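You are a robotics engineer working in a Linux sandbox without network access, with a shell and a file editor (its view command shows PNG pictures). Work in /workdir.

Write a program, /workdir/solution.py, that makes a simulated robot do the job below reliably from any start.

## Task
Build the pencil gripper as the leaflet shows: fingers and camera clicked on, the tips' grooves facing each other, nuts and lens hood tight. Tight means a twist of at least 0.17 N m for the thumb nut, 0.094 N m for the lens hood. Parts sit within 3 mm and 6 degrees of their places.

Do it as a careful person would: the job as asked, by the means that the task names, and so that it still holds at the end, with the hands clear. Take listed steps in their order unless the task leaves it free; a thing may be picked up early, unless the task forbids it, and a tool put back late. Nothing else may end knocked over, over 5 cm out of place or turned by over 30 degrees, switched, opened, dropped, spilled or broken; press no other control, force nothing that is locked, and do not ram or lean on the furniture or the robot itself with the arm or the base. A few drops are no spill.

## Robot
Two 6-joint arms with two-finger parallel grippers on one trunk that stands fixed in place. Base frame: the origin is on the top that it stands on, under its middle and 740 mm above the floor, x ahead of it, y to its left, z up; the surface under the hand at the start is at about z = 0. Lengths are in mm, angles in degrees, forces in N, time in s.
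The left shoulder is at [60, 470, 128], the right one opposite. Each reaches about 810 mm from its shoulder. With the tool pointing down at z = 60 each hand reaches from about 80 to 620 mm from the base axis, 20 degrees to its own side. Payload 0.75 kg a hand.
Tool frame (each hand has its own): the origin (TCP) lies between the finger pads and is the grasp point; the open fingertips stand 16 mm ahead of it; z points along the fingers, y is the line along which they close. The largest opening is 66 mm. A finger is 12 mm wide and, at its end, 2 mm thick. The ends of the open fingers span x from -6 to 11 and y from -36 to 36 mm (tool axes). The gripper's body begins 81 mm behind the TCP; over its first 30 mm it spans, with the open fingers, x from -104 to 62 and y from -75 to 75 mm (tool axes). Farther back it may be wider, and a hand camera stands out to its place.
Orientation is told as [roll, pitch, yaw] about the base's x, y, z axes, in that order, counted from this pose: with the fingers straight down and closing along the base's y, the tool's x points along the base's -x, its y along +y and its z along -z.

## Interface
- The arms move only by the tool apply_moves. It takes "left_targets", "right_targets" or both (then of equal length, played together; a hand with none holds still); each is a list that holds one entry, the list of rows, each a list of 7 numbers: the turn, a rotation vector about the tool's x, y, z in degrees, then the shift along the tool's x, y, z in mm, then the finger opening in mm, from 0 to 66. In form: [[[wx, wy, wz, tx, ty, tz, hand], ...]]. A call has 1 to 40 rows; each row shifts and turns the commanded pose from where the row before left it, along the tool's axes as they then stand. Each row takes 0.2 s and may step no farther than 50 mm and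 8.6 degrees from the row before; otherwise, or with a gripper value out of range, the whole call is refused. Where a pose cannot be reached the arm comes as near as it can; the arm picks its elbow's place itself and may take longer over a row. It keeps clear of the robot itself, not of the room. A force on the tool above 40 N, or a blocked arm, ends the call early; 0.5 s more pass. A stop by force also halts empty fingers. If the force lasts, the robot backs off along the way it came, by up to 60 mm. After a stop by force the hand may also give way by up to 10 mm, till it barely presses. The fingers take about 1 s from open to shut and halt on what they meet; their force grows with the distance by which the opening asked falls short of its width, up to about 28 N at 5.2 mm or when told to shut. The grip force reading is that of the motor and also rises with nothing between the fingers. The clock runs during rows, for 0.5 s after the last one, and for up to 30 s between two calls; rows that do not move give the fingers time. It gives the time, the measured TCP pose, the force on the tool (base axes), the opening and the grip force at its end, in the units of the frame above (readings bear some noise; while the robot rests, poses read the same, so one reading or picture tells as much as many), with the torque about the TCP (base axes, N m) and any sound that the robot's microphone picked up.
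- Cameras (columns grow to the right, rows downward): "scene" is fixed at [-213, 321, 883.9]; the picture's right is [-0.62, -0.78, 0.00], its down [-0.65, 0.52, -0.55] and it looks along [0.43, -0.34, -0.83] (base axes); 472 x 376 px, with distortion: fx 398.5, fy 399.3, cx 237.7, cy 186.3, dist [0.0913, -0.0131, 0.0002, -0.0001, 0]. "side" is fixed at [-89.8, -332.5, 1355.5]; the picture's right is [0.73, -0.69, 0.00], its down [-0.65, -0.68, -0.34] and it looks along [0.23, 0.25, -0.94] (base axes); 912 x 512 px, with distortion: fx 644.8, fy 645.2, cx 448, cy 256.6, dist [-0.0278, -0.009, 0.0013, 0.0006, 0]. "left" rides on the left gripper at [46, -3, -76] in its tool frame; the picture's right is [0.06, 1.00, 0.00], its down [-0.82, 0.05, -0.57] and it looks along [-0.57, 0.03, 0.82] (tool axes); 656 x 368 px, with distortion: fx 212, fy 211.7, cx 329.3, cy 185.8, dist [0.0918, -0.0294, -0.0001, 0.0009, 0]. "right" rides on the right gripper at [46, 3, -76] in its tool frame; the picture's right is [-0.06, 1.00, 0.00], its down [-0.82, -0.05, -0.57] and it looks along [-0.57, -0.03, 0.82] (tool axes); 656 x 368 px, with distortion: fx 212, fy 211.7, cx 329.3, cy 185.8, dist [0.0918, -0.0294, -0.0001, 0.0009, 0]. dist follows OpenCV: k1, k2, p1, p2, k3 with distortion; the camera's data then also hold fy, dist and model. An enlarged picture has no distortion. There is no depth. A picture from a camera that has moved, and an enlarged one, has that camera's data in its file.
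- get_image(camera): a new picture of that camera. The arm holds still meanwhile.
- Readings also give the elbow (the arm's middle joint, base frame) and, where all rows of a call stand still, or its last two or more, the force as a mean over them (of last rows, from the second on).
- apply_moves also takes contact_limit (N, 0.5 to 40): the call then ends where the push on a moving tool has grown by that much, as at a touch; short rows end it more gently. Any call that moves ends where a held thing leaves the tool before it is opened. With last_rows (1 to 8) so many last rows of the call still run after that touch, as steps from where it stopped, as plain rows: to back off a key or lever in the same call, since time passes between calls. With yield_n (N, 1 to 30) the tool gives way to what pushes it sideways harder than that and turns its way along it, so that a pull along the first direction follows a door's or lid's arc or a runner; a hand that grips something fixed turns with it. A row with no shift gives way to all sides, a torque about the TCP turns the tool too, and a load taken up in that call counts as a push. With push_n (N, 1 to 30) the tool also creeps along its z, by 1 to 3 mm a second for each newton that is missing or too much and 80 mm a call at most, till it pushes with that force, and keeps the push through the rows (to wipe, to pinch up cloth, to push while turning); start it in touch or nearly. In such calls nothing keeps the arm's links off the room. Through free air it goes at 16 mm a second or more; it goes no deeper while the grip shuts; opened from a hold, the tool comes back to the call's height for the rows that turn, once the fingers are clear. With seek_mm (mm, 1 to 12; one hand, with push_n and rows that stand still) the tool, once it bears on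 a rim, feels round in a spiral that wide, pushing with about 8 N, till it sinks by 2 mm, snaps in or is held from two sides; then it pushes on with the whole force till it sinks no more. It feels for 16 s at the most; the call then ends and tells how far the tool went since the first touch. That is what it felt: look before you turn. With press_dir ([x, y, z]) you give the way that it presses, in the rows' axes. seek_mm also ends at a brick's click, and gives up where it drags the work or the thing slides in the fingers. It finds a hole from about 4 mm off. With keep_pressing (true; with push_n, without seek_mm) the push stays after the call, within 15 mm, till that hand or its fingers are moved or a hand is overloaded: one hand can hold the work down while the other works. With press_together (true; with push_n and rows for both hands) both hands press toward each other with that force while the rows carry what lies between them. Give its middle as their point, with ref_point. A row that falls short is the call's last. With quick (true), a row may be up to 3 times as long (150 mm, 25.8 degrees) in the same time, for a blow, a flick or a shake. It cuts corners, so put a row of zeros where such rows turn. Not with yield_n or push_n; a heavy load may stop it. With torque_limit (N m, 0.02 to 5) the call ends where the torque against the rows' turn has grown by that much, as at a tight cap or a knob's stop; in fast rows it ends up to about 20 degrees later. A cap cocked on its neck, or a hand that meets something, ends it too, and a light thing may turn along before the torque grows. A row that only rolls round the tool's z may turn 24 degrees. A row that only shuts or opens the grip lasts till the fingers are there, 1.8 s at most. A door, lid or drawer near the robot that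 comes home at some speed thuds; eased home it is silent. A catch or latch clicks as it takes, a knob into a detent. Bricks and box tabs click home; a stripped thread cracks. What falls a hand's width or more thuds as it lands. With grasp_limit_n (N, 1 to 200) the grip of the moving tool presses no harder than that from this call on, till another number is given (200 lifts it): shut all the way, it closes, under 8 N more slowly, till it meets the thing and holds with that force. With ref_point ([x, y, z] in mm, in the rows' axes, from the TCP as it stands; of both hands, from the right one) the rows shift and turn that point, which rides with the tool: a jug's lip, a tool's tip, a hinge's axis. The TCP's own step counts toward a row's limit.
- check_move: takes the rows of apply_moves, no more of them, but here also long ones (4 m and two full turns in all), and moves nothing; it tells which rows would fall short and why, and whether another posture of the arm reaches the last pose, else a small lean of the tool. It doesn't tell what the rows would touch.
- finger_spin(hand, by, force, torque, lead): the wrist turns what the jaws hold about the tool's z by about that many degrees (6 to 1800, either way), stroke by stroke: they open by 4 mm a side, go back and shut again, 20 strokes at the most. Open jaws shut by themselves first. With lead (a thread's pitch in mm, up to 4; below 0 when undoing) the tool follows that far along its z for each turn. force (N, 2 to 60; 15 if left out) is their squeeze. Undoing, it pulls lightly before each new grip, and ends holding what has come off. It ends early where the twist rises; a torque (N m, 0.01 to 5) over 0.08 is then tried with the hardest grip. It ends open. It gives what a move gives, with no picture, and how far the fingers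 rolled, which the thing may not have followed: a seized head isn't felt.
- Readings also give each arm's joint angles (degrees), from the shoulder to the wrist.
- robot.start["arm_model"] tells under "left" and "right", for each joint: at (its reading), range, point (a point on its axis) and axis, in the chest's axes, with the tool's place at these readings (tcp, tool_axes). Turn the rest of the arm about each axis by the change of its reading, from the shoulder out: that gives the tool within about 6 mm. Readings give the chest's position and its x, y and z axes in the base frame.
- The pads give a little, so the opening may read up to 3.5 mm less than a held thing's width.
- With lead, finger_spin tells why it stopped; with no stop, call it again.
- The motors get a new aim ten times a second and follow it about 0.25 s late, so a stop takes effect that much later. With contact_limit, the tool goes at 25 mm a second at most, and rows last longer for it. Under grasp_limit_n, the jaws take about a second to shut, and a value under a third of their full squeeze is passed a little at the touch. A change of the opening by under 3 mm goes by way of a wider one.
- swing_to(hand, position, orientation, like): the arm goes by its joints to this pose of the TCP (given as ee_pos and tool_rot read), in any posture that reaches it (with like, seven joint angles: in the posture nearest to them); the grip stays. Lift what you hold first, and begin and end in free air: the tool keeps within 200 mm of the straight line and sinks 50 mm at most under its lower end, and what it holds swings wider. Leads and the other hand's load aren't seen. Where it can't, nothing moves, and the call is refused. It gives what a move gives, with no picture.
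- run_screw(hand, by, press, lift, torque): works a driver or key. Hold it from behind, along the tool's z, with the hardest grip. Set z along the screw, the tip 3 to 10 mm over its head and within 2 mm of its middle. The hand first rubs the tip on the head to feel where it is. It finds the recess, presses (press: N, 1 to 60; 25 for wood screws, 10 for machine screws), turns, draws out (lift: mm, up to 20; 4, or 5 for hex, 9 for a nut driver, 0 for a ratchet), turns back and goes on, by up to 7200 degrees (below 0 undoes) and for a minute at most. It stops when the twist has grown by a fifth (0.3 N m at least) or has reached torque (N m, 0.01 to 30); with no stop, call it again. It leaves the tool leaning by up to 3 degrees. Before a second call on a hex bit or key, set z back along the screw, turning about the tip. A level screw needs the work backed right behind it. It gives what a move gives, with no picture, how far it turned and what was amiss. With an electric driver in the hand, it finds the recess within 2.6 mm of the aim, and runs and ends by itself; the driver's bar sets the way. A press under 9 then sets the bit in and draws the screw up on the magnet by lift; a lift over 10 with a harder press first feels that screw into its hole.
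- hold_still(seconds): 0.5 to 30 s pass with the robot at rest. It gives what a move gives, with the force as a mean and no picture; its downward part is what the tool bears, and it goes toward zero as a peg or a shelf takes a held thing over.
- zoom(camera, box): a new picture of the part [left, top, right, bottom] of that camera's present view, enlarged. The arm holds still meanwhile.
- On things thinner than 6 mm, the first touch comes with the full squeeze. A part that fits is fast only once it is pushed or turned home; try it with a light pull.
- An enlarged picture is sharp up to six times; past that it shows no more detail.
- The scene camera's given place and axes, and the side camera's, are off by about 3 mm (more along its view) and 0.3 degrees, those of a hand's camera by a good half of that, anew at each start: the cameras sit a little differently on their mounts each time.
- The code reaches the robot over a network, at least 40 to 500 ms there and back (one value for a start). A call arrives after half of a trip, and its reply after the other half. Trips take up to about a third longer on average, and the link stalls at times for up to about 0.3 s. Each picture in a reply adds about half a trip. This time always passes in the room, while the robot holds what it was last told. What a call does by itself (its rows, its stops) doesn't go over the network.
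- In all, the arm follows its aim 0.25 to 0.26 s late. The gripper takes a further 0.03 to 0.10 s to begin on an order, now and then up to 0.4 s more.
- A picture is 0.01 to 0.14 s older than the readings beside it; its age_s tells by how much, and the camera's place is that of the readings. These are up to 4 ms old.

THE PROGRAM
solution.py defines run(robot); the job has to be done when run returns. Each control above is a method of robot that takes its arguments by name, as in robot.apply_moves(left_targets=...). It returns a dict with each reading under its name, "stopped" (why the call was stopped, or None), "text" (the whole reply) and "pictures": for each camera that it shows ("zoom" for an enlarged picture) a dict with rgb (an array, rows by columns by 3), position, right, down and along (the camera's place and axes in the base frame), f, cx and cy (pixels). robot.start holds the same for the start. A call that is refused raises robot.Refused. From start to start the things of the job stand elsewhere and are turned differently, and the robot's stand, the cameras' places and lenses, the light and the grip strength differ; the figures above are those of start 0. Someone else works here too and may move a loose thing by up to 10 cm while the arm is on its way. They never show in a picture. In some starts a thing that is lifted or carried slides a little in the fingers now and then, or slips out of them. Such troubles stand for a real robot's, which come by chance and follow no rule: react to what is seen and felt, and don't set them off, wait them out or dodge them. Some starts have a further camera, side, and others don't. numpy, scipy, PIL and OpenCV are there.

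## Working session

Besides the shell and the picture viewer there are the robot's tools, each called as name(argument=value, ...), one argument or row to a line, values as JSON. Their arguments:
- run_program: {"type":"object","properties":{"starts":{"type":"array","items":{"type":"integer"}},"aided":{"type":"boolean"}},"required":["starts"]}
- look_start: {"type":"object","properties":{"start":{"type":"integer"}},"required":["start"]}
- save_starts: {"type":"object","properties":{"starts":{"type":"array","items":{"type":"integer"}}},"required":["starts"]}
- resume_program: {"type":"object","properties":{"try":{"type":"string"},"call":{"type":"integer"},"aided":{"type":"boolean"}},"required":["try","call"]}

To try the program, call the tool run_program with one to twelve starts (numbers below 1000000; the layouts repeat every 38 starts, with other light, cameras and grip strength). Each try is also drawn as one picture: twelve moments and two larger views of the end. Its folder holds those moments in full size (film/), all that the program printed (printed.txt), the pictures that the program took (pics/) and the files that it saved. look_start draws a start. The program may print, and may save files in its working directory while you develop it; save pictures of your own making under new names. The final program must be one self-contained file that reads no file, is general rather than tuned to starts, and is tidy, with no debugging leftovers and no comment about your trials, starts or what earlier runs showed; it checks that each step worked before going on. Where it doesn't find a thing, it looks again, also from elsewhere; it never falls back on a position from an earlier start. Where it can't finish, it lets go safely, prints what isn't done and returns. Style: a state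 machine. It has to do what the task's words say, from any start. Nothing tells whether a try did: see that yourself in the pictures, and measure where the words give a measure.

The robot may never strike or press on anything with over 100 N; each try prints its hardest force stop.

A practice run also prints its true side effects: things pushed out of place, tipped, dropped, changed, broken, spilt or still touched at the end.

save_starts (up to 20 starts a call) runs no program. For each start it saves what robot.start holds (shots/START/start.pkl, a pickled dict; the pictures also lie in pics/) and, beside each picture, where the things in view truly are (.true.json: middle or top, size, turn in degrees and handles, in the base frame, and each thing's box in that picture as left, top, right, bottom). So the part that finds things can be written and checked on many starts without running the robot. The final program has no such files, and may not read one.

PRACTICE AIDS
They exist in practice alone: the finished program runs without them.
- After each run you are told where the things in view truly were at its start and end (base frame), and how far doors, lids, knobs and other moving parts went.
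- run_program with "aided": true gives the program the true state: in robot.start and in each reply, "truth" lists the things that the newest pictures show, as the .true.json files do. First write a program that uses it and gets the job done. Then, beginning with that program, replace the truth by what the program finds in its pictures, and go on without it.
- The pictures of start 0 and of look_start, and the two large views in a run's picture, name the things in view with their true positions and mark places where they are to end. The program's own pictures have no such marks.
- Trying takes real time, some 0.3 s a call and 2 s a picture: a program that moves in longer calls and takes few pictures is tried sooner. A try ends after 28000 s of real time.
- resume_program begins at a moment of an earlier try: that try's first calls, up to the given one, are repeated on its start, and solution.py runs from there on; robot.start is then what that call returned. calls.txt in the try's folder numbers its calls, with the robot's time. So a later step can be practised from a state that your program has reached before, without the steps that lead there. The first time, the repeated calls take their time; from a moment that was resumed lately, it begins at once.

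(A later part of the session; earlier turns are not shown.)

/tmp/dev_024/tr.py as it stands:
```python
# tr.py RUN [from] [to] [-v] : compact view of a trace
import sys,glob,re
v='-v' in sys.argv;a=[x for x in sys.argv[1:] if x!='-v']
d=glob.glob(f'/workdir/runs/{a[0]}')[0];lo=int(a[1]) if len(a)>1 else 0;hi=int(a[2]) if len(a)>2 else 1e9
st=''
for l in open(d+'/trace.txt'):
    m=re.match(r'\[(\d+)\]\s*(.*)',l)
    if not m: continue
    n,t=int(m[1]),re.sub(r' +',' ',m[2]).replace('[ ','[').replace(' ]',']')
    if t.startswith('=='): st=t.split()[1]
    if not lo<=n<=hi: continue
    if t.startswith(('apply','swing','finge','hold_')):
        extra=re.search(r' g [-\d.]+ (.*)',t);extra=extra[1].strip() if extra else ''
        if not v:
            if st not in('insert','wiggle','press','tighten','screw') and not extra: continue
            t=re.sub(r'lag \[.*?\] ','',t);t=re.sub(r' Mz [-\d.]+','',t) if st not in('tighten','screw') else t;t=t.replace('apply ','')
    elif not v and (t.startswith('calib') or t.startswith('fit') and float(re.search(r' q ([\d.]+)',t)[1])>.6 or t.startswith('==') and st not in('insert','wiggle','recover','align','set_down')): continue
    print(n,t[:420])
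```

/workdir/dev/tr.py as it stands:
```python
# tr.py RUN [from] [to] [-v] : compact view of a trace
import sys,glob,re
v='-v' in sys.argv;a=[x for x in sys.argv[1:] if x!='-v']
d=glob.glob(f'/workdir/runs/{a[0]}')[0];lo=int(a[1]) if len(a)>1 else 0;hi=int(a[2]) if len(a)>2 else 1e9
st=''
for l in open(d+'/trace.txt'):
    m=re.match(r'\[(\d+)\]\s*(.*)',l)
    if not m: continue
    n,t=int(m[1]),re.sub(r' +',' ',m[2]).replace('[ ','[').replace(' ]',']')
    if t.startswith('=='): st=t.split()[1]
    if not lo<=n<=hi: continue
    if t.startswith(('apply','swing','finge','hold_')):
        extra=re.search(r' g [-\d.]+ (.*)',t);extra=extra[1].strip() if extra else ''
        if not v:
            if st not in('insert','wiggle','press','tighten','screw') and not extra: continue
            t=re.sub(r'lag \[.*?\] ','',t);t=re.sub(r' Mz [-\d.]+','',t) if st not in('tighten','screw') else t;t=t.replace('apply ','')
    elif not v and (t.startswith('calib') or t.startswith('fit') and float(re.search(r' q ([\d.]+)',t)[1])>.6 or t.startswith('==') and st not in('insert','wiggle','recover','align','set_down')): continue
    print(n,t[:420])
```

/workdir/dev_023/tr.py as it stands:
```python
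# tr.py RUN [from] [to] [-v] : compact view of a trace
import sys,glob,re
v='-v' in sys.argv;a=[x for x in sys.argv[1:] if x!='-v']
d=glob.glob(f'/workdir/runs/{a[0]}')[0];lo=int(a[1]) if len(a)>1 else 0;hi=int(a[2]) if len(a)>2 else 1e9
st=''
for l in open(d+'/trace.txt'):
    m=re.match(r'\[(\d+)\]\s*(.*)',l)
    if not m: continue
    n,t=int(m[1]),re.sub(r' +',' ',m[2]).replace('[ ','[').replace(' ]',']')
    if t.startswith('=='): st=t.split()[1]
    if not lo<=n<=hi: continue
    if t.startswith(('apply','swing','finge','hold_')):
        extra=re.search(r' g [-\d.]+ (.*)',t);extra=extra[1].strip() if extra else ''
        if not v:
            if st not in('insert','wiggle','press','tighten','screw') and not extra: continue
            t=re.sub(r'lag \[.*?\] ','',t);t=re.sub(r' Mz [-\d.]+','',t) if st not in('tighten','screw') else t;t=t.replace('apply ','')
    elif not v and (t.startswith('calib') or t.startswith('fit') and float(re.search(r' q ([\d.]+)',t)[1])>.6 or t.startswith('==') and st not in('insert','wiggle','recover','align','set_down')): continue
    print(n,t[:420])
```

View /tmp/v.png

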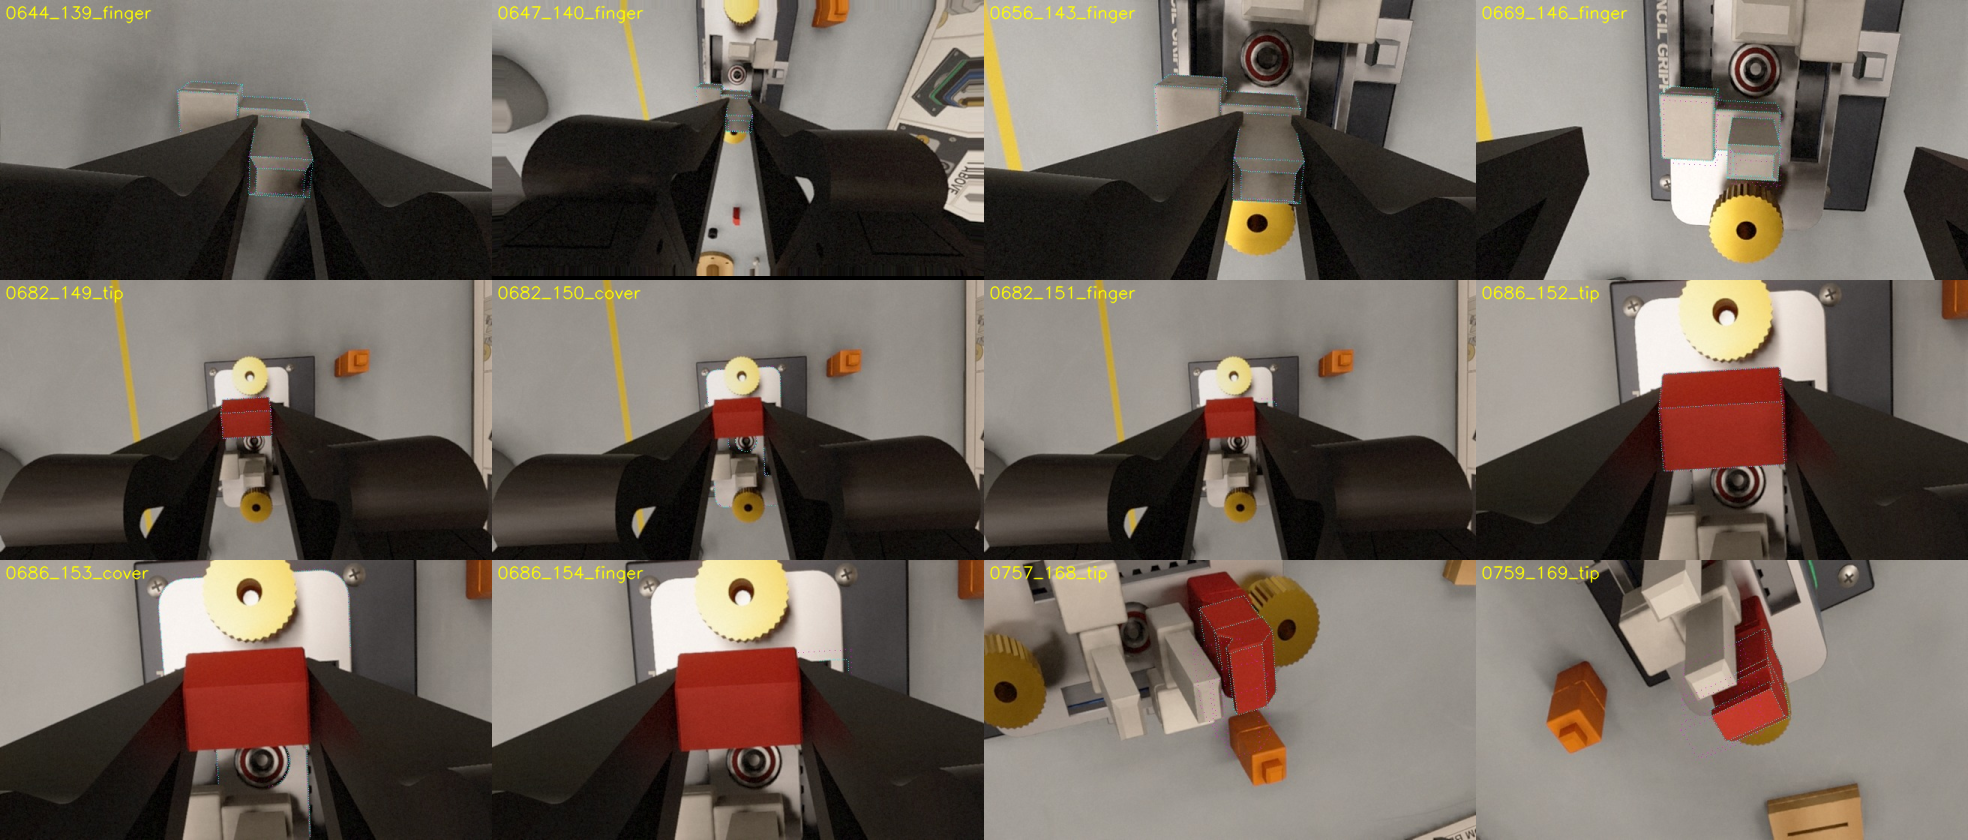

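```bash
cd /workdir/dev; python tr.py 025_start28 622 702 -v | grep -v "calib\|fit .* \(base\|slotted\)" | sed 's/ Mz [-0-9.]*//; s/ g [0-9.]* *$//; s/apply //; s/ cpu.*//' | awk '$1<634 || $1>655 && $1<671 || $1>680' | cut -c1-170
```

```text
622 r 3 [316.3 59.4 141.6] lag [-0.12 -1.34 -0.4 0.5 -0.01 0.04] F [3.4 5.3 1.3] h 103.1 w 10.8
623 fit right gripper finger q 0.83 n 1104 f 750 moved [-0.11 -0.34 0.87 -0.09 0.98 -0.09] 
623 fit right toothed jaw q 0.00 n 0 f 750 moved [0. 0. 0. 0. 0. 0.] 
624 r 3 [315.3 59.4 135.9] lag [-0.15 0.3 -0.72 0.17 0.13 -0.01] F [0.6 0.5 3.4] h 97.4 w 10.8
624 == insert 12
624 part vs seat [-0.14 -0.63 10.34 0.61 -0.19 -0.16] in hand [-0.03 -0.11 0.42 -0.05 -0.65 -0.18]
625 r 6 [315.6 58.6 126.] lag [-0.2 -0.02 -0.46 0.42 0. 0.29] F [-4.6 -7.8 1.2] h 87.4 w 10.8 g 32.3 heard: snap
625 == press 12
625 part vs seat [0.55 -0.72 0.41 0.14 -0.17 0.36] in hand [-0.03 -0.11 0.42 -0.05 -0.65 -0.18]
626 r 5 [316.4 61. 125.7] lag [-0.17 0.25 0.11 0.17 0.08 0.23] F [4.2 5.6 14.2] h 87.2 w 10.8
626 == centre 12
626 part vs seat [-2.35 0.2 0.2 0.25 0.73 -0.01] in hand [-0.03 -0.11 0.42 -0.05 -0.65 -0.18]
627 r 3 [316. 59.9 125.7] lag [-0.12 -2.71 -0.41 -0.26 0.37 0.46] F [5.2 9.3 -0.2] h 87.2 w 10.8
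628 r 3 [316.2 59.1 125.8] lag [-0.04 -1.28 -0.44 -0.28 0.19 0.57] F [-0.1 0.3 -0.4] h 87.3 w 10.8
628 == release 12
628 part vs seat [-2.35 0.12 0.29 0.43 0.21 0.19] in hand [-0.03 -0.11 0.42 -0.05 -0.65 -0.18]
629 r 1 [316.2 59.2 125.9] lag [-0.06 -1.34 -0.39 0.13 -0.07 0.06] F [2.2 5.2 1.2] h 87.4 w 10.8
630 r 3 [316.3 59. 125.5] lag [-0.08 -1.33 -0.47 0.21 0.01 0.05] F [2.4 4.1 1.1] h 87.0 w 19.8
631 r 9 [316.6 59.5 170.2] lag [-0.06 -2.68 -0.73 -0.08 0.21 0.37] F [-1.4 -0.4 -4.6] w 19.8
631 == verify 12
632 r 4 [316.8 60.1 171.9] lag [-0.16 -1.32 0.18 0.44 -0.21 -0.07] F [1.6 2.1 1.] w 65.5
633 proof 0.84
633 fit right gripper finger q 0.85 n 1134 f 803 moved [-2.45 0.42 0.68 0.19 0.06 -0.02] 
633 MOUNTED gripper finger [-0.52 0.74 0.35 0.1 -0.02 0.17] base [315.88 51.08 0.01] -89.77
633 == choose 13
633 == approach 13
633 plan left gripper finger [419. -18. -0.] tilt 0 cost 4.9 lean 8 w 12.0 open 26 20 yaw 111 
656 fit left gripper finger q 0.74 n 1260 f 557 moved [0.16 -0.02 0.74 -0.1 0.01 0.05] 
656 fit left toothed jaw q 0.78 n 127 f 557 moved [0.46 0.21 0.42 0.12 0.03 -0.5] 
657 l 3 [317. 33.7 138.8] lag [-0.07 -0.34 0.29 0.08 -0.32 0.01] F [-7. 12.6 -0.1] h 99.0 w 10.8
658 l 3 [317. 33.4 138.7] lag [-0.04 -0.24 0.12 -0.01 -0.16 0.02] F [-7. 12.9 0.8] h 99.0 w 10.8
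658 == insert 13
658 part vs seat [-0.33 0.09 11.97 0.61 -0.6 0.35] in hand [-0.14 -0.05 0.07 0.04 -0.08 0.04]
659 l 6 [316.5 34.6 139.1] lag [0.12 -2.15 0.59 -0.07 -0.44 -0.12] F [8. -14.4 7.6] h 99.1 w 10.8
659 == wiggle 13
660 l 20 [316.8 34.8 136.6] lag [-0.09 -2.75 0.2 -0.03 -0.07 -0.14] F [8. -15. 2.9] h 96.8 w 10.8
661 l 6 [316.5 35.5 127.9] lag [0.23 -0.22 -0.09 -0.25 0. 0.24] F [2. -3.4 5.3] h 88.0 w 10.8
661 == press 13
661 part vs seat [1.48 0.29 1. 0.2 -0.14 0.04] in hand [-0.14 -0.05 0.07 0.04 -0.08 0.04]
662 l 5 [316.8 35.4 126.6] lag [0.19 -0.02 0.43 -0.06 -0.46 0.32] F [5.6 -9. 17.8] h 86.7 w 11.0 g 33.3 heard: snap
662 == centre 13
662 part vs seat [1.27 -0.28 -0.3 -0.08 -0.01 -0.06] in hand [-0.14 -0.05 0.07 0.04 -0.08 0.04]
663 l 3 [316.7 33.2 127.6] lag [0.22 -1.56 -0.15 0.13 -0.69 0.1] F [-3.1 7.1 -0.9] h 87.6 w 11.0
664 l 3 [316.1 31.5 127.6] lag [-0.04 -1.63 -0.19 0.08 -0.33 0.16] F [-1.4 3.1 -1.8] h 87.6 w 10.8
664 == release 13
664 part vs seat [1.27 0.37 0.61 -0.3 0.91 -0.08] in hand [-0.14 -0.05 0.07 0.04 -0.08 0.04]
665 l 1 [316. 31.6 127.8] lag [-0.04 -1.62 -0.21 0.01 0.08 0.02] F [-4. 6.8 -4.6] h 87.8 w 10.8
666 l 3 [315.8 32.2 128.3] lag [-0.03 -1.61 -0.17 -0. -0.16 0.03] F [-3.1 5.8 -3.2] h 88.3 w 19.8
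667 l 9 [315.8 32.8 172.9] lag [-0.01 -0.42 -0.78 -0.15 0.15 -0.05] F [-8. 14.6 -5.9] w 19.8
667 == verify 13
668 l 4 [315.3 33.8 165.7] lag [-0.04 -1.9 -0.67 -0. 0.36 0.04] F [7.2 -13.5 4.1] w 66.1
669 proof 0.79
669 fit left gripper finger q 0.80 n 1302 f 624 moved [1.83 0.7 1.54 0. 0.06 0.18] 
669 MOUNTED gripper finger [0.5 -0.1 0.84 -0.1 0.09 0.35] base [315.93 51.13 0.01] -89.77
669 == choose 14
669 == approach 14
669 plan right grooved tip [171. -211. 0.] tilt 0 cost 3.6 lean 24 w 18.3 open 32.3 26.3 yaw 86 
670 l 26 [376.8 439.7 289.4] lag [-0.33 -1.94 0.13 0.18 -0.08 0.23] F [9.1 -1.3 5.6] w 66.1
681 r 39 [315.6 64.5 175.6] lag [-0.35 -0.24 -0.16 0.38 -0.04 -0.03] F [0.4 0.7 3.] h 150.1 w 18.0
682 fit right grooved tip q 0.90 n 300 f 319 moved [0.46 -0.06 0.39 0.3 -0.85 0.15] 
682 fit right gripper finger q 0.52 n 21 f 319 moved [2.05 0.03 -1. -0.01 -0.38 -0.53] 
682 == align 14
683 r 3 [315.8 64.6 167.2] lag [-0.36 -3.24 1.04 0.42 -1.13 -0.27] F [8.2 15.1 3.1] h 141.8 w 18.0
684 r 3 [316.9 62.9 166.6] lag [-0.12 -2.87 0.27 0.19 -0.54 -0.22] F [8.6 13.6 2.4] h 141.2 w 18.0
685 r 3 [316.6 63.7 168.1] lag [-0.12 -2.83 -0.21 0.43 -0.36 0.09] F [3.5 6.4 -1.2] h 142.7 w 18.0
686 fit right grooved tip q 0.89 n 744 f 795 moved [-0.27 0.16 0.24 0.89 0.52 0.04] 
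686 fit right gripper finger q 0.57 n 60 f 795 moved [2.4 -0.42 -2.67 -0.44 -0.33 -0.06] 
687 r 3 [315.5 64. 164.5] lag [-0.19 0.43 -0.45 0.08 -0.05 0.07] F [0.8 1. 5.9] h 139.1 w 18.0
688 r 3 [314.8 64.4 164.1] lag [-0.2 0.26 -0.23 0.17 -0.15 0.06] F [0.1 0.1 7.6] h 138.7 w 18.0
688 == insert 14
688 part vs seat [-0.73 -1.77 15.7 0.2 -0.03 0.06] in hand [-0.34 0.03 -0.38 0.3 -0.86 0.05]
689 r 6 [315.8 65.9 164.2] lag [-0.31 0.4 0.78 -0.02 -0.35 -0.16] F [3.7 5.1 17.5] h 139.0 w 18.0
689 == wiggle 14
690 r 20 [313.6 64.5 164.2] lag [-0.23 0.53 -1.17 0.21 0.48 0.38] F [-3.7 -7.3 2.4] h 138.9 w 18.0
691 r 6 [315.3 65.8 164.3] lag [-0.42 0.62 0.38 -0.25 0.01 -0.04] F [3.1 6.2 17.1] h 139.0 w 18.0
691 == wiggle 14
692 r 20 [312.8 65.6 162.3] lag [-0.39 0.05 -0.61 0.39 0.08 0.18] F [-6. -10.5 -1.2] h 136.9 w 18.0
693 r 6 [314.6 65.5 152.3] lag [-0.52 -0.54 0.87 0.43 -0.83 -0.26] F [-0.2 1.2 3.2] h 126.8 w 18.0
694 r 6 [314.9 65.3 145.6] lag [-0.49 -3.15 1.27 0.49 -1.27 -0.23] F [7.9 15. 2.8] h 120.2 w 18.0
694 == press 14
694 part vs seat [-1.6 -1.82 -2.82 -0.04 -0.22 0.42] in hand [-0.34 0.03 -0.38 0.3 -0.86 0.05]
695 r 5 [315.1 65.1 142.3] lag [-0.46 -3.03 1.09 0.47 -1.11 -0.2] F [7.6 14.8 2.6] h 116.9 w 18.0
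695 == centre 14
695 part vs seat [-1.41 -1.56 -6.14 0.01 -0.13 0.38] in hand [-0.34 0.03 -0.38 0.3 -0.86 0.05]
696 r 3 [312.8 62. 142.8] lag [-0.62 -2.66 -0.48 0.09 0.86 0.02] F [4.1 11.3 -4.] h 117.3 w 18.0
697 r 3 [312.3 61.8 143.3] lag [-0.66 -1.34 -0.15 0.16 0.39 -0.03] F [1.7 8. -2.3] h 117.8 w 18.0
698 r 3 [312. 61.9 143.5] lag [-0.7 -1.42 -0.08 0.2 0.32 -0.01] F [-2.9 -0.1 -7.2] h 118.0 w 18.0
699 r 3 [311.8 61.9 144.1] lag [-0.7 -1.43 -0. 0.15 0.21 0.07] F [-3.1 -0.8 -5.1] h 118.5 w 18.0
700 r 3 [311.6 62.1 144.4] lag [-0.74 -1.37 -0.15 0.18 0.41 -0.] F [-2.7 0. -4.1] h 118.9 w 18.0
700 == release 14
700 part vs seat [-1.42 -5.37 -4.09 -0.45 -0.85 0.97] in hand [-0.34 0.03 -0.38 0.3 -0.86 0.05]
701 r 1 [311.5 62.2 144.7] lag [-0.13 -1.43 -0.05 0.17 -0.3 0.04] F [-2.8 -4.4 -4.6] h 119.2 w 18.0
702 r 3 [311.6 62.3 144.7] lag [-0.2 -1.4 -0.09 0.4 -0.21 0.05] F [2.2 3.2 0.4] h 119.2 w 25.9
```

```bash
cd /workdir/dev; cat > lagbias.py <<'E'
# lagbias.py RUN side : lag of q1,q4,q6 after each long move
import re,sys,glob
d=glob.glob('/workdir/runs/'+sys.argv[1])[0];st='';out=[]
for l in open(d+'/trace.txt'):
    if '] ==' in l: st=l.split()[2]
    m=re.match(r'\[(\d+)\]\s+(apply|swing) (\w) (\d+) \[(.*?)\] lag \[(.*?)\]',l)
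    if m and m[3]==sys.argv[2] and int(sys.argv[3])<=int(m[1])<=int(sys.argv[4]):
        g=[float(x) for x in m[6].split()];print(m[1],m[2][0],st[:6],m[4],[round(float(x)) for x in m[5].split()],g[0],g[3],g[5],'STOP' if 'stopped' in l else '')
E
python lagbias.py 025_start28 r 470 640 | grep -v "run_do\|tighte" | cut -c1-70 | paste - - | column -t -s $'\t'
```

```text
bash: column: command not found
```

```bash
cd /workdir/dev; python lagbias.py 025_start28 r 380 640 | grep -v "run_do\|tighte" | cut -c1-70 | paste - -
```

```text
380 a grasp 4 [570, -155, 67] -0.1 0.19 -0.25 	381 a grasp 8 [569, -155, 28] 0.07 0.0 0.13 
382 a grasp 1 [569, -155, 29] 0.05 0.1 0.05 	383 a grasp 3 [569, -155, 29] 0.04 0.15 -0.03 
384 a grasp 5 [570, -156, 48] 0.07 0.16 -0.01 	386 a carry 40 [189, -1, 46] 3.02 -0.2 -11.21 
387 a carry 7 [166, 7, 47] 0.08 0.11 -0.42 	389 a set_do 5 [168, 7, 31] -0.04 0.3 -0.27 
390 a set_do 5 [168, 7, 29] 0.25 0.31 0.03 	391 a set_do 1 [169, 7, 30] 0.05 0.06 0.01 
392 a set_do 3 [169, 9, 30] 0.04 0.15 0.0 	393 a set_do 9 [170, 9, 75] 0.04 0.01 0.06 
394 a approa 35 [378, -441, 287] -0.0 0.07 0.19 	480 a approa 40 [597, -210, 218] 0.76 -2.01 -0.79 
481 a approa 17 [613, -191, 68] -0.09 -0.03 0.5 	483 a approa 40 [620, -189, 104] -0.17 -0.49 3.09 
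484 a approa 5 [617, -191, 72] -0.12 -0.2 0.11 	487 a grasp 4 [619, -190, 68] -0.2 0.25 -0.06 
488 a grasp 8 [618, -190, 28] -0.16 -0.02 0.11 	489 a grasp 3 [618, -191, 28] 0.05 -0.31 0.33 
490 a grasp 3 [620, -190, 29] 0.06 -0.42 0.39 	491 a grasp 1 [620, -189, 29] 0.02 -0.01 -0.14 
492 a grasp 3 [620, -189, 30] 0.02 0.06 0.03 	493 a grasp 5 [620, -189, 50] 0.02 -0.01 -0.05 
495 a carry 29 [162, 0, 56] -0.21 0.48 -0.51 	497 a set_do 7 [163, -2, 33] -0.35 0.67 -0.53 
498 a set_do 6 [163, -1, 30] -0.36 0.62 -0.49 	499 a set_do 1 [163, -1, 30] -0.1 0.44 -0.41 
500 a set_do 3 [163, -1, 30] -0.12 0.46 -0.49 	501 a set_do 9 [162, -1, 79] -0.16 0.2 -0.09 
502 a approa 31 [381, -439, 287] -0.16 0.05 0.1 	605 a approa 26 [349, -93, 84] -0.1 0.57 -0.2 
608 a grasp 4 [347, -93, 79] -0.25 0.31 -0.03 	609 a grasp 8 [349, -92, 42] -0.24 0.49 -0.5 
610 a grasp 3 [348, -95, 38] -0.04 0.23 -0.05 	611 a grasp 3 [348, -94, 39] -0.18 0.43 -0.25 
612 a grasp 1 [349, -94, 39] -0.06 0.26 -0.06 	613 a grasp 3 [349, -93, 39] -0.08 0.28 -0.04 
614 a grasp 5 [349, -93, 61] -0.03 0.02 0.22 	616 a carry 24 [315, 59, 156] -0.06 0.4 -0.18 
618 a align 5 [314, 60, 141] -0.35 0.32 -0.09 	619 a align 3 [316, 59, 141] -0.08 0.14 0.25 
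620 a align 3 [316, 60, 142] -0.08 0.17 0.2 	621 a align 3 [316, 59, 142] -0.12 0.29 0.08 
622 a align 3 [316, 59, 142] -0.12 0.5 0.04 	624 a align 3 [315, 59, 136] -0.15 0.17 -0.01 
625 a insert 6 [316, 59, 126] -0.2 0.42 0.29 	626 a press 5 [316, 61, 126] -0.17 0.17 0.23 
627 a centre 3 [316, 60, 126] -0.12 -0.26 0.46 	628 a centre 3 [316, 59, 126] -0.04 -0.28 0.57 
629 a releas 1 [316, 59, 126] -0.06 0.13 0.06 	630 a releas 3 [316, 59, 126] -0.08 0.21 0.05 
631 a releas 9 [317, 60, 170] -0.06 -0.08 0.37 	632 a verify 4 [317, 60, 172] -0.16 0.44 -0.07 
634 a approa 34 [381, -439, 287] -0.36 -0.07 -0.22 	
```

```bash
cd /workdir/dev
python tr.py 025_start21 985 1200 -v | grep -v "calib" | sed 's/lag \[[^]]*\] //; s/ F \[[^]]*\]//; s/apply //; s/ cpu.*//; s/{.torque_limit.: 0.08}/TL/; s/stopped in row/STOP/' | cut -c1-110 | awk '$1<1018 || $1>1120' | head -120
```

```text
985 r 3 [370.4 -0.4 114.9] Mz -0.01 w 29.9 g 0.0 
986 r 3 [370.9 1.5 113.7] Mz -0.02 w 29.9 g 0.0 
987 r 1 [370.2 0.8 113.6] Mz 0.01 w 29.9 g 0.0 
988 r 3 [370.2 0.8 113.8] Mz 0.02 w 29.9 g 0.0 
989 r 3 [370.4 0.8 113.3] Mz 0.03 w 20.0 g 32.1 
990 r 6 [370. 0.7 114.6] Mz 0.04 w 20.0 g 32.3 TL
991 r 3 [370. 0.8 114.9] Mz 0.03 w 30.2 g 0.1 
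992 r 4 [370.2 1.1 115.6] Mz -0.02 w 30.2 g 0.1 
993 r 3 [371.2 1.8 111.1] Mz 0.02 w 30.2 g 0.1 
994 r 1 [371.6 2.3 118.1] Mz -0.02 w 30.2 g 0.1 
995 r 3 [371.7 2.5 118.3] Mz 0.05 w 30.2 g 0.1 
996 r 3 [372.2 3. 118.] Mz 0.02 w 20.6 g 31.9 
997 r 6 [372.3 1.4 117.9] Mz 0.09 w 20.6 g 31.9 TL
998 r 3 [372.1 2.6 117.7] Mz -0.05 w 29.6 g 0.0 
999 r 4 [370.4 1.2 111.6] Mz -0.04 w 29.6 g 0.0 
1000 r 3 [370.4 1.3 111.9] Mz -0.02 w 20.9 g 31.6 
1001 r 6 [370.8 1.4 111.9] Mz 0.01 w 20.9 g 32.5 TL STOP 3 (right hand): the torque grew by the amount asked; 
1001 == tighten 18
1002 r 3 [370.8 1.3 111.5] Mz 0.0 w 29.9 g 0.1 
1003 r 2 [370.6 1.4 115.1] Mz -0.02 w 29.9 g 0.1 
1004 r 3 [371.1 1.2 115.4] Mz 0.0 w 29.9 g 0.1 
1005 r 3 [370.9 1.1 115.6] Mz 0.0 w 29.9 g 0.1 
1006 r 3 [371.1 1.4 118.8] Mz 0.02 w 29.9 g 0.1 
1007 r 3 [370.3 0.9 120.8] Mz 0.03 w 29.9 g 0.1 
1008 r 3 [371.2 2.2 121.7] Mz 0.02 w 29.9 g 0.1 
1009 r 1 [371.2 2.8 122.1] Mz 0.05 w 29.9 g 0.1 
1010 r 3 [370.9 2.6 122.7] Mz 0.03 w 29.9 g 0.1 
1011 r 3 [372.9 1.2 125.2] Mz 0.04 w 2.3 g 4.6 
1011 == recover 18
1011 == back_off 18
1012 r 1 [372.4 1.8 125.1] Mz 0.01 w 0.0 g 24.7 STOP 1 (right hand): the held thing left the tool; the command
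1013 r 3 [372.2 2.1 123.8] Mz -0.01 w 27.0 g 0.1 
1014 r 9 [370.5 2.4 171.3] Mz 0.06 w 27.0 g 0.1 
1014 == verify 18
1015 swing r 0 [370.5 2.5 171.4] Mz 0.0 w 27.0 g 0.1 
1016 r 4 [370.7 3.2 165.] Mz 0.01 w 66.1 g 0.2 
1017 fit right base q 0.91 n 576 f 724 moved [-0.24 -0.18 -0.15 -0.07 -0.04 -0.08] 
1017 proof 0.80
1017 fit right lens hood q 0.83 n 776 f 724 moved [-0.12 0.24 0.39 -0.02 -0.07 0.5] 
1017 == return_to_thread 18
```

```bash
cd /workdir/dev; python tr.py 025_start21 985 1012 -v | grep -v "calib" | sed 's/apply //; s/ cpu.*//; s/{.torque_limit.: 0.08}/TL/; s/stopped in row/STOP/; s/ g [0-9.]*//' | cut -c1-130; python tr.py 025_start21 1040 1200 -v | grep -v "calib" | sed 's/lag \[[^]]*\] //; s/ F \[[^]]*\]//; s/apply //; s/ cpu.*//; s/{.torque_limit.: 0.08}/TL/; s/stopped in row/STOP/' | cut -c1-110 | tail -32
```

```text
985 r 3 [370.4 -0.4 114.9] lag [0.09 -1.76 0.41 -0.09 -1.02 0.21] F [-5.2 -8.3 -3.2] Mz -0.01 w 29.9 
986 r 3 [370.9 1.5 113.7] lag [0.07 -0.39 -0.17 0.04 -0.23 0.22] F [0.4 0.5 1.6] Mz -0.02 w 29.9 
987 r 1 [370.2 0.8 113.6] lag [0.11 -1.75 0.12 -0.15 -0.54 0.21] F [3.3 3.8 -0.3] Mz 0.01 w 29.9 
988 r 3 [370.2 0.8 113.8] lag [0.11 -1.72 0.09 -0.15 -0.53 0.21] F [2.7 4.3 0.3] Mz 0.02 w 29.9 
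989 r 3 [370.4 0.8 113.3] lag [0.07 -1.67 -0.09 -0.02 -0.34 0.2] F [8.4 12.9 5.1] Mz 0.03 w 20.0 
990 r 6 [370. 0.7 114.6] lag [0.06 -1.41 -0.32 -0.02 -0.25 0.48] F [-0.2 -0.5 0.6] Mz 0.04 w 20.0 TL
991 r 3 [370. 0.8 114.9] lag [0.06 -1.4 -0.31 -0.03 -0.24 -0.02] F [-1.6 -2.9 -1.5] Mz 0.03 w 30.2 
992 r 4 [370.2 1.1 115.6] lag [0.02 -1.39 -0.19 0.04 -0.22 -0.32] F [-3.4 -5.9 -2.1] Mz -0.02 w 30.2 
993 r 3 [371.2 1.8 111.1] lag [0.1 -1.39 1.37 -0.2 -1.23 0.14] F [-7.2 -11.8 -2.8] Mz 0.02 w 30.2 
994 r 1 [371.6 2.3 118.1] lag [0.11 -1.93 1.6 -0.06 -1.4 0.14] F [-9.3 -14.5 -3.7] Mz -0.02 w 30.2 
995 r 3 [371.7 2.5 118.3] lag [0.11 -1.96 1.71 -0.09 -1.43 0.14] F [-6.4 -10.2 -3.2] Mz 0.05 w 30.2 
996 r 3 [372.2 3. 118.] lag [0.12 -1.88 1.49 -0.07 -1.05 0.14] F [4.8 6.7 5.] Mz 0.02 w 20.6 
997 r 6 [372.3 1.4 117.9] lag [0.16 -1.48 0.71 0.09 -0.81 0.53] F [-5.1 -10.3 0.5] Mz 0.09 w 20.6 TL
998 r 3 [372.1 2.6 117.7] lag [0.1 -1.49 0.7 0.02 -0.54 0.3] F [1.5 2.2 1.1] Mz -0.05 w 29.6 
999 r 4 [370.4 1.2 111.6] lag [0.11 -1.48 -0.49 -0.21 -0.12 -0.12] F [-1. -3.4 -2.4] Mz -0.04 w 29.6 
1000 r 3 [370.4 1.3 111.9] lag [0.07 -1.49 -0.42 -0.1 -0.14 0.] F [-0.6 -1.6 1.5] Mz -0.02 w 20.9 
1001 r 6 [370.8 1.4 111.9] lag [0.07 -1.42 -0.55 0. 0.04 26.6] F [7.7 12.3 5.9] Mz 0.01 w 20.9 TL STOP 3 (right hand): the torque 
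1001 == tighten 18
1002 r 3 [370.8 1.3 111.5] lag [0.03 -0.01 -0.07 -0.09 0.04 0.11] F [5.9 9. 2.9] Mz 0.0 w 29.9 
1003 r 2 [370.6 1.4 115.1] lag [0.02 -0.03 0.65 -0.11 -0.59 -0.32] F [-9.3 -14.4 -5.] Mz -0.02 w 29.9 
1004 r 3 [371.1 1.2 115.4] lag [0.1 -0.48 0.08 -0.16 -0.3 0.16] F [-1.6 -2.3 -2.2] Mz 0.0 w 29.9 
1005 r 3 [370.9 1.1 115.6] lag [0.09 -0.38 0.09 -0.06 -0.01 0.16] F [2. 2.8 -0.8] Mz 0.0 w 29.9 
1006 r 3 [371.1 1.4 118.8] lag [0.09 -0.35 0.81 -0.07 -0.82 0.16] F [-7.7 -12.6 -4.7] Mz 0.02 w 29.9 
1007 r 3 [370.3 0.9 120.8] lag [0.05 0.05 0.59 -0.06 -0.57 0.15] F [-4. -6.6 -1.9] Mz 0.03 w 29.9 
1008 r 3 [371.2 2.2 121.7] lag [0.11 0.51 0.23 -0.28 -0.49 0.16] F [-1.3 -2.2 0.6] Mz 0.02 w 29.9 
1009 r 1 [371.2 2.8 122.1] lag [0.05 -1.16 -0.5 -0.07 0.31 0.17] F [5.8 10.3 -0.8] Mz 0.05 w 29.9 
1010 r 3 [370.9 2.6 122.7] lag [0.05 -1.13 -0.46 -0.09 0.18 0.17] F [3.6 5.1 -1.9] Mz 0.03 w 29.9 
1011 r 3 [372.9 1.2 125.2] lag [0.17 -0.89 -0.41 0.25 0.11 0.26] F [2.1 2.3 -0.4] Mz 0.04 w 2.3 
1011 == recover 18
1011 == back_off 18
1012 r 1 [372.4 1.8 125.1] lag [0.07 -1.42 -0.11 -0.2 -0.08 0.18] F [6. 9.5 3.] Mz 0.01 w 0.0 STOP 1 (right hand): the held thing 
1085 r 2 [370.4 1.2 119.2] Mz -0.01 w 30.2 g 0.0 
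1086 r 3 [371.2 2.1 117.7] Mz 0.04 w 30.2 g 0.0 
1087 r 3 [371.6 1.6 116.3] Mz 0.02 w 30.2 g 0.0 
1088 r 3 [371.6 0.3 114.9] Mz 0.01 w 30.2 g 0.1 
1089 r 1 [370.9 -0.1 114.9] Mz -0.02 w 30.2 g 0.0 
1090 r 3 [371.2 0.3 114.4] Mz 0.03 w 30.2 g 0.1 
1091 r 3 [371.1 0.3 114.6] Mz -0.01 w 20.0 g 32.4 
1092 r 2 [370.9 0.2 115.3] Mz 0.05 w 20.0 g 31.9 
1093 r 2 [370.4 0.3 117.1] Mz 0.09 w 20.0 g 32.8 
1094 r 2 [370.9 0.7 117.1] Mz 0.18 w 20.0 g 32.4 
1095 r 2 [370.9 0.4 120.4] Mz 0.02 w 20.0 g 32.1 heard: pop
1096 r 2 [371. 0.5 120.8] Mz 0.06 w 20.0 g 32.0 
1097 r 2 [370.9 0.7 119.5] Mz 0.04 w 20.0 g 32.2 
1098 r 2 [370.8 0.7 121.] Mz 0.14 w 20.0 g 31.6 
1099 r 2 [370.2 0.4 121.2] Mz 0.18 w 20.0 g 32.2 
1100 r 2 [370.3 1. 121.1] Mz 0.22 w 20.0 g 32.7 
1101 r 2 [370. 0.7 121.7] Mz 0.29 w 20.0 g 32.3 
1101 == release 18
1102 r 1 [370.1 0.7 121.8] Mz 0.2 w 20.0 g 32.2 
1103 r 3 [369.9 0.9 122.1] Mz 0.01 w 29.9 g 0.0 
1104 r 9 [369.4 1.5 168.9] Mz 0.03 w 29.9 g 0.2 
1104 == verify 18
1105 swing r 0 [369.2 1.4 169.2] Mz -0.01 w 29.9 g 0.0 
1106 r 9 [366.2 1.6 165.5] Mz 0.05 w 66.1 g 0.0 
1107 fit right base q 0.98 n 558 f 745 moved [0.19 -0.02 -0.21 -0.02 -0.08 -0.02] 
1107 proof 0.81
1107 fit right lens hood q 0.84 n 786 f 745 moved [0.02 0.6 1.55 -0.06 0.01 0.63] 
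1107 MOUNTED lens hood [0.31 0.1 1.24 -0.1 0. 0.66] base [323.48 1.32 0.01] -90.10
1107 == choose 19
1107 == finish 19
1108 r 30 [379.2 -439.3 290.8] Mz -0.03 w 66.1 g 0.1 
1108 == report 19
```

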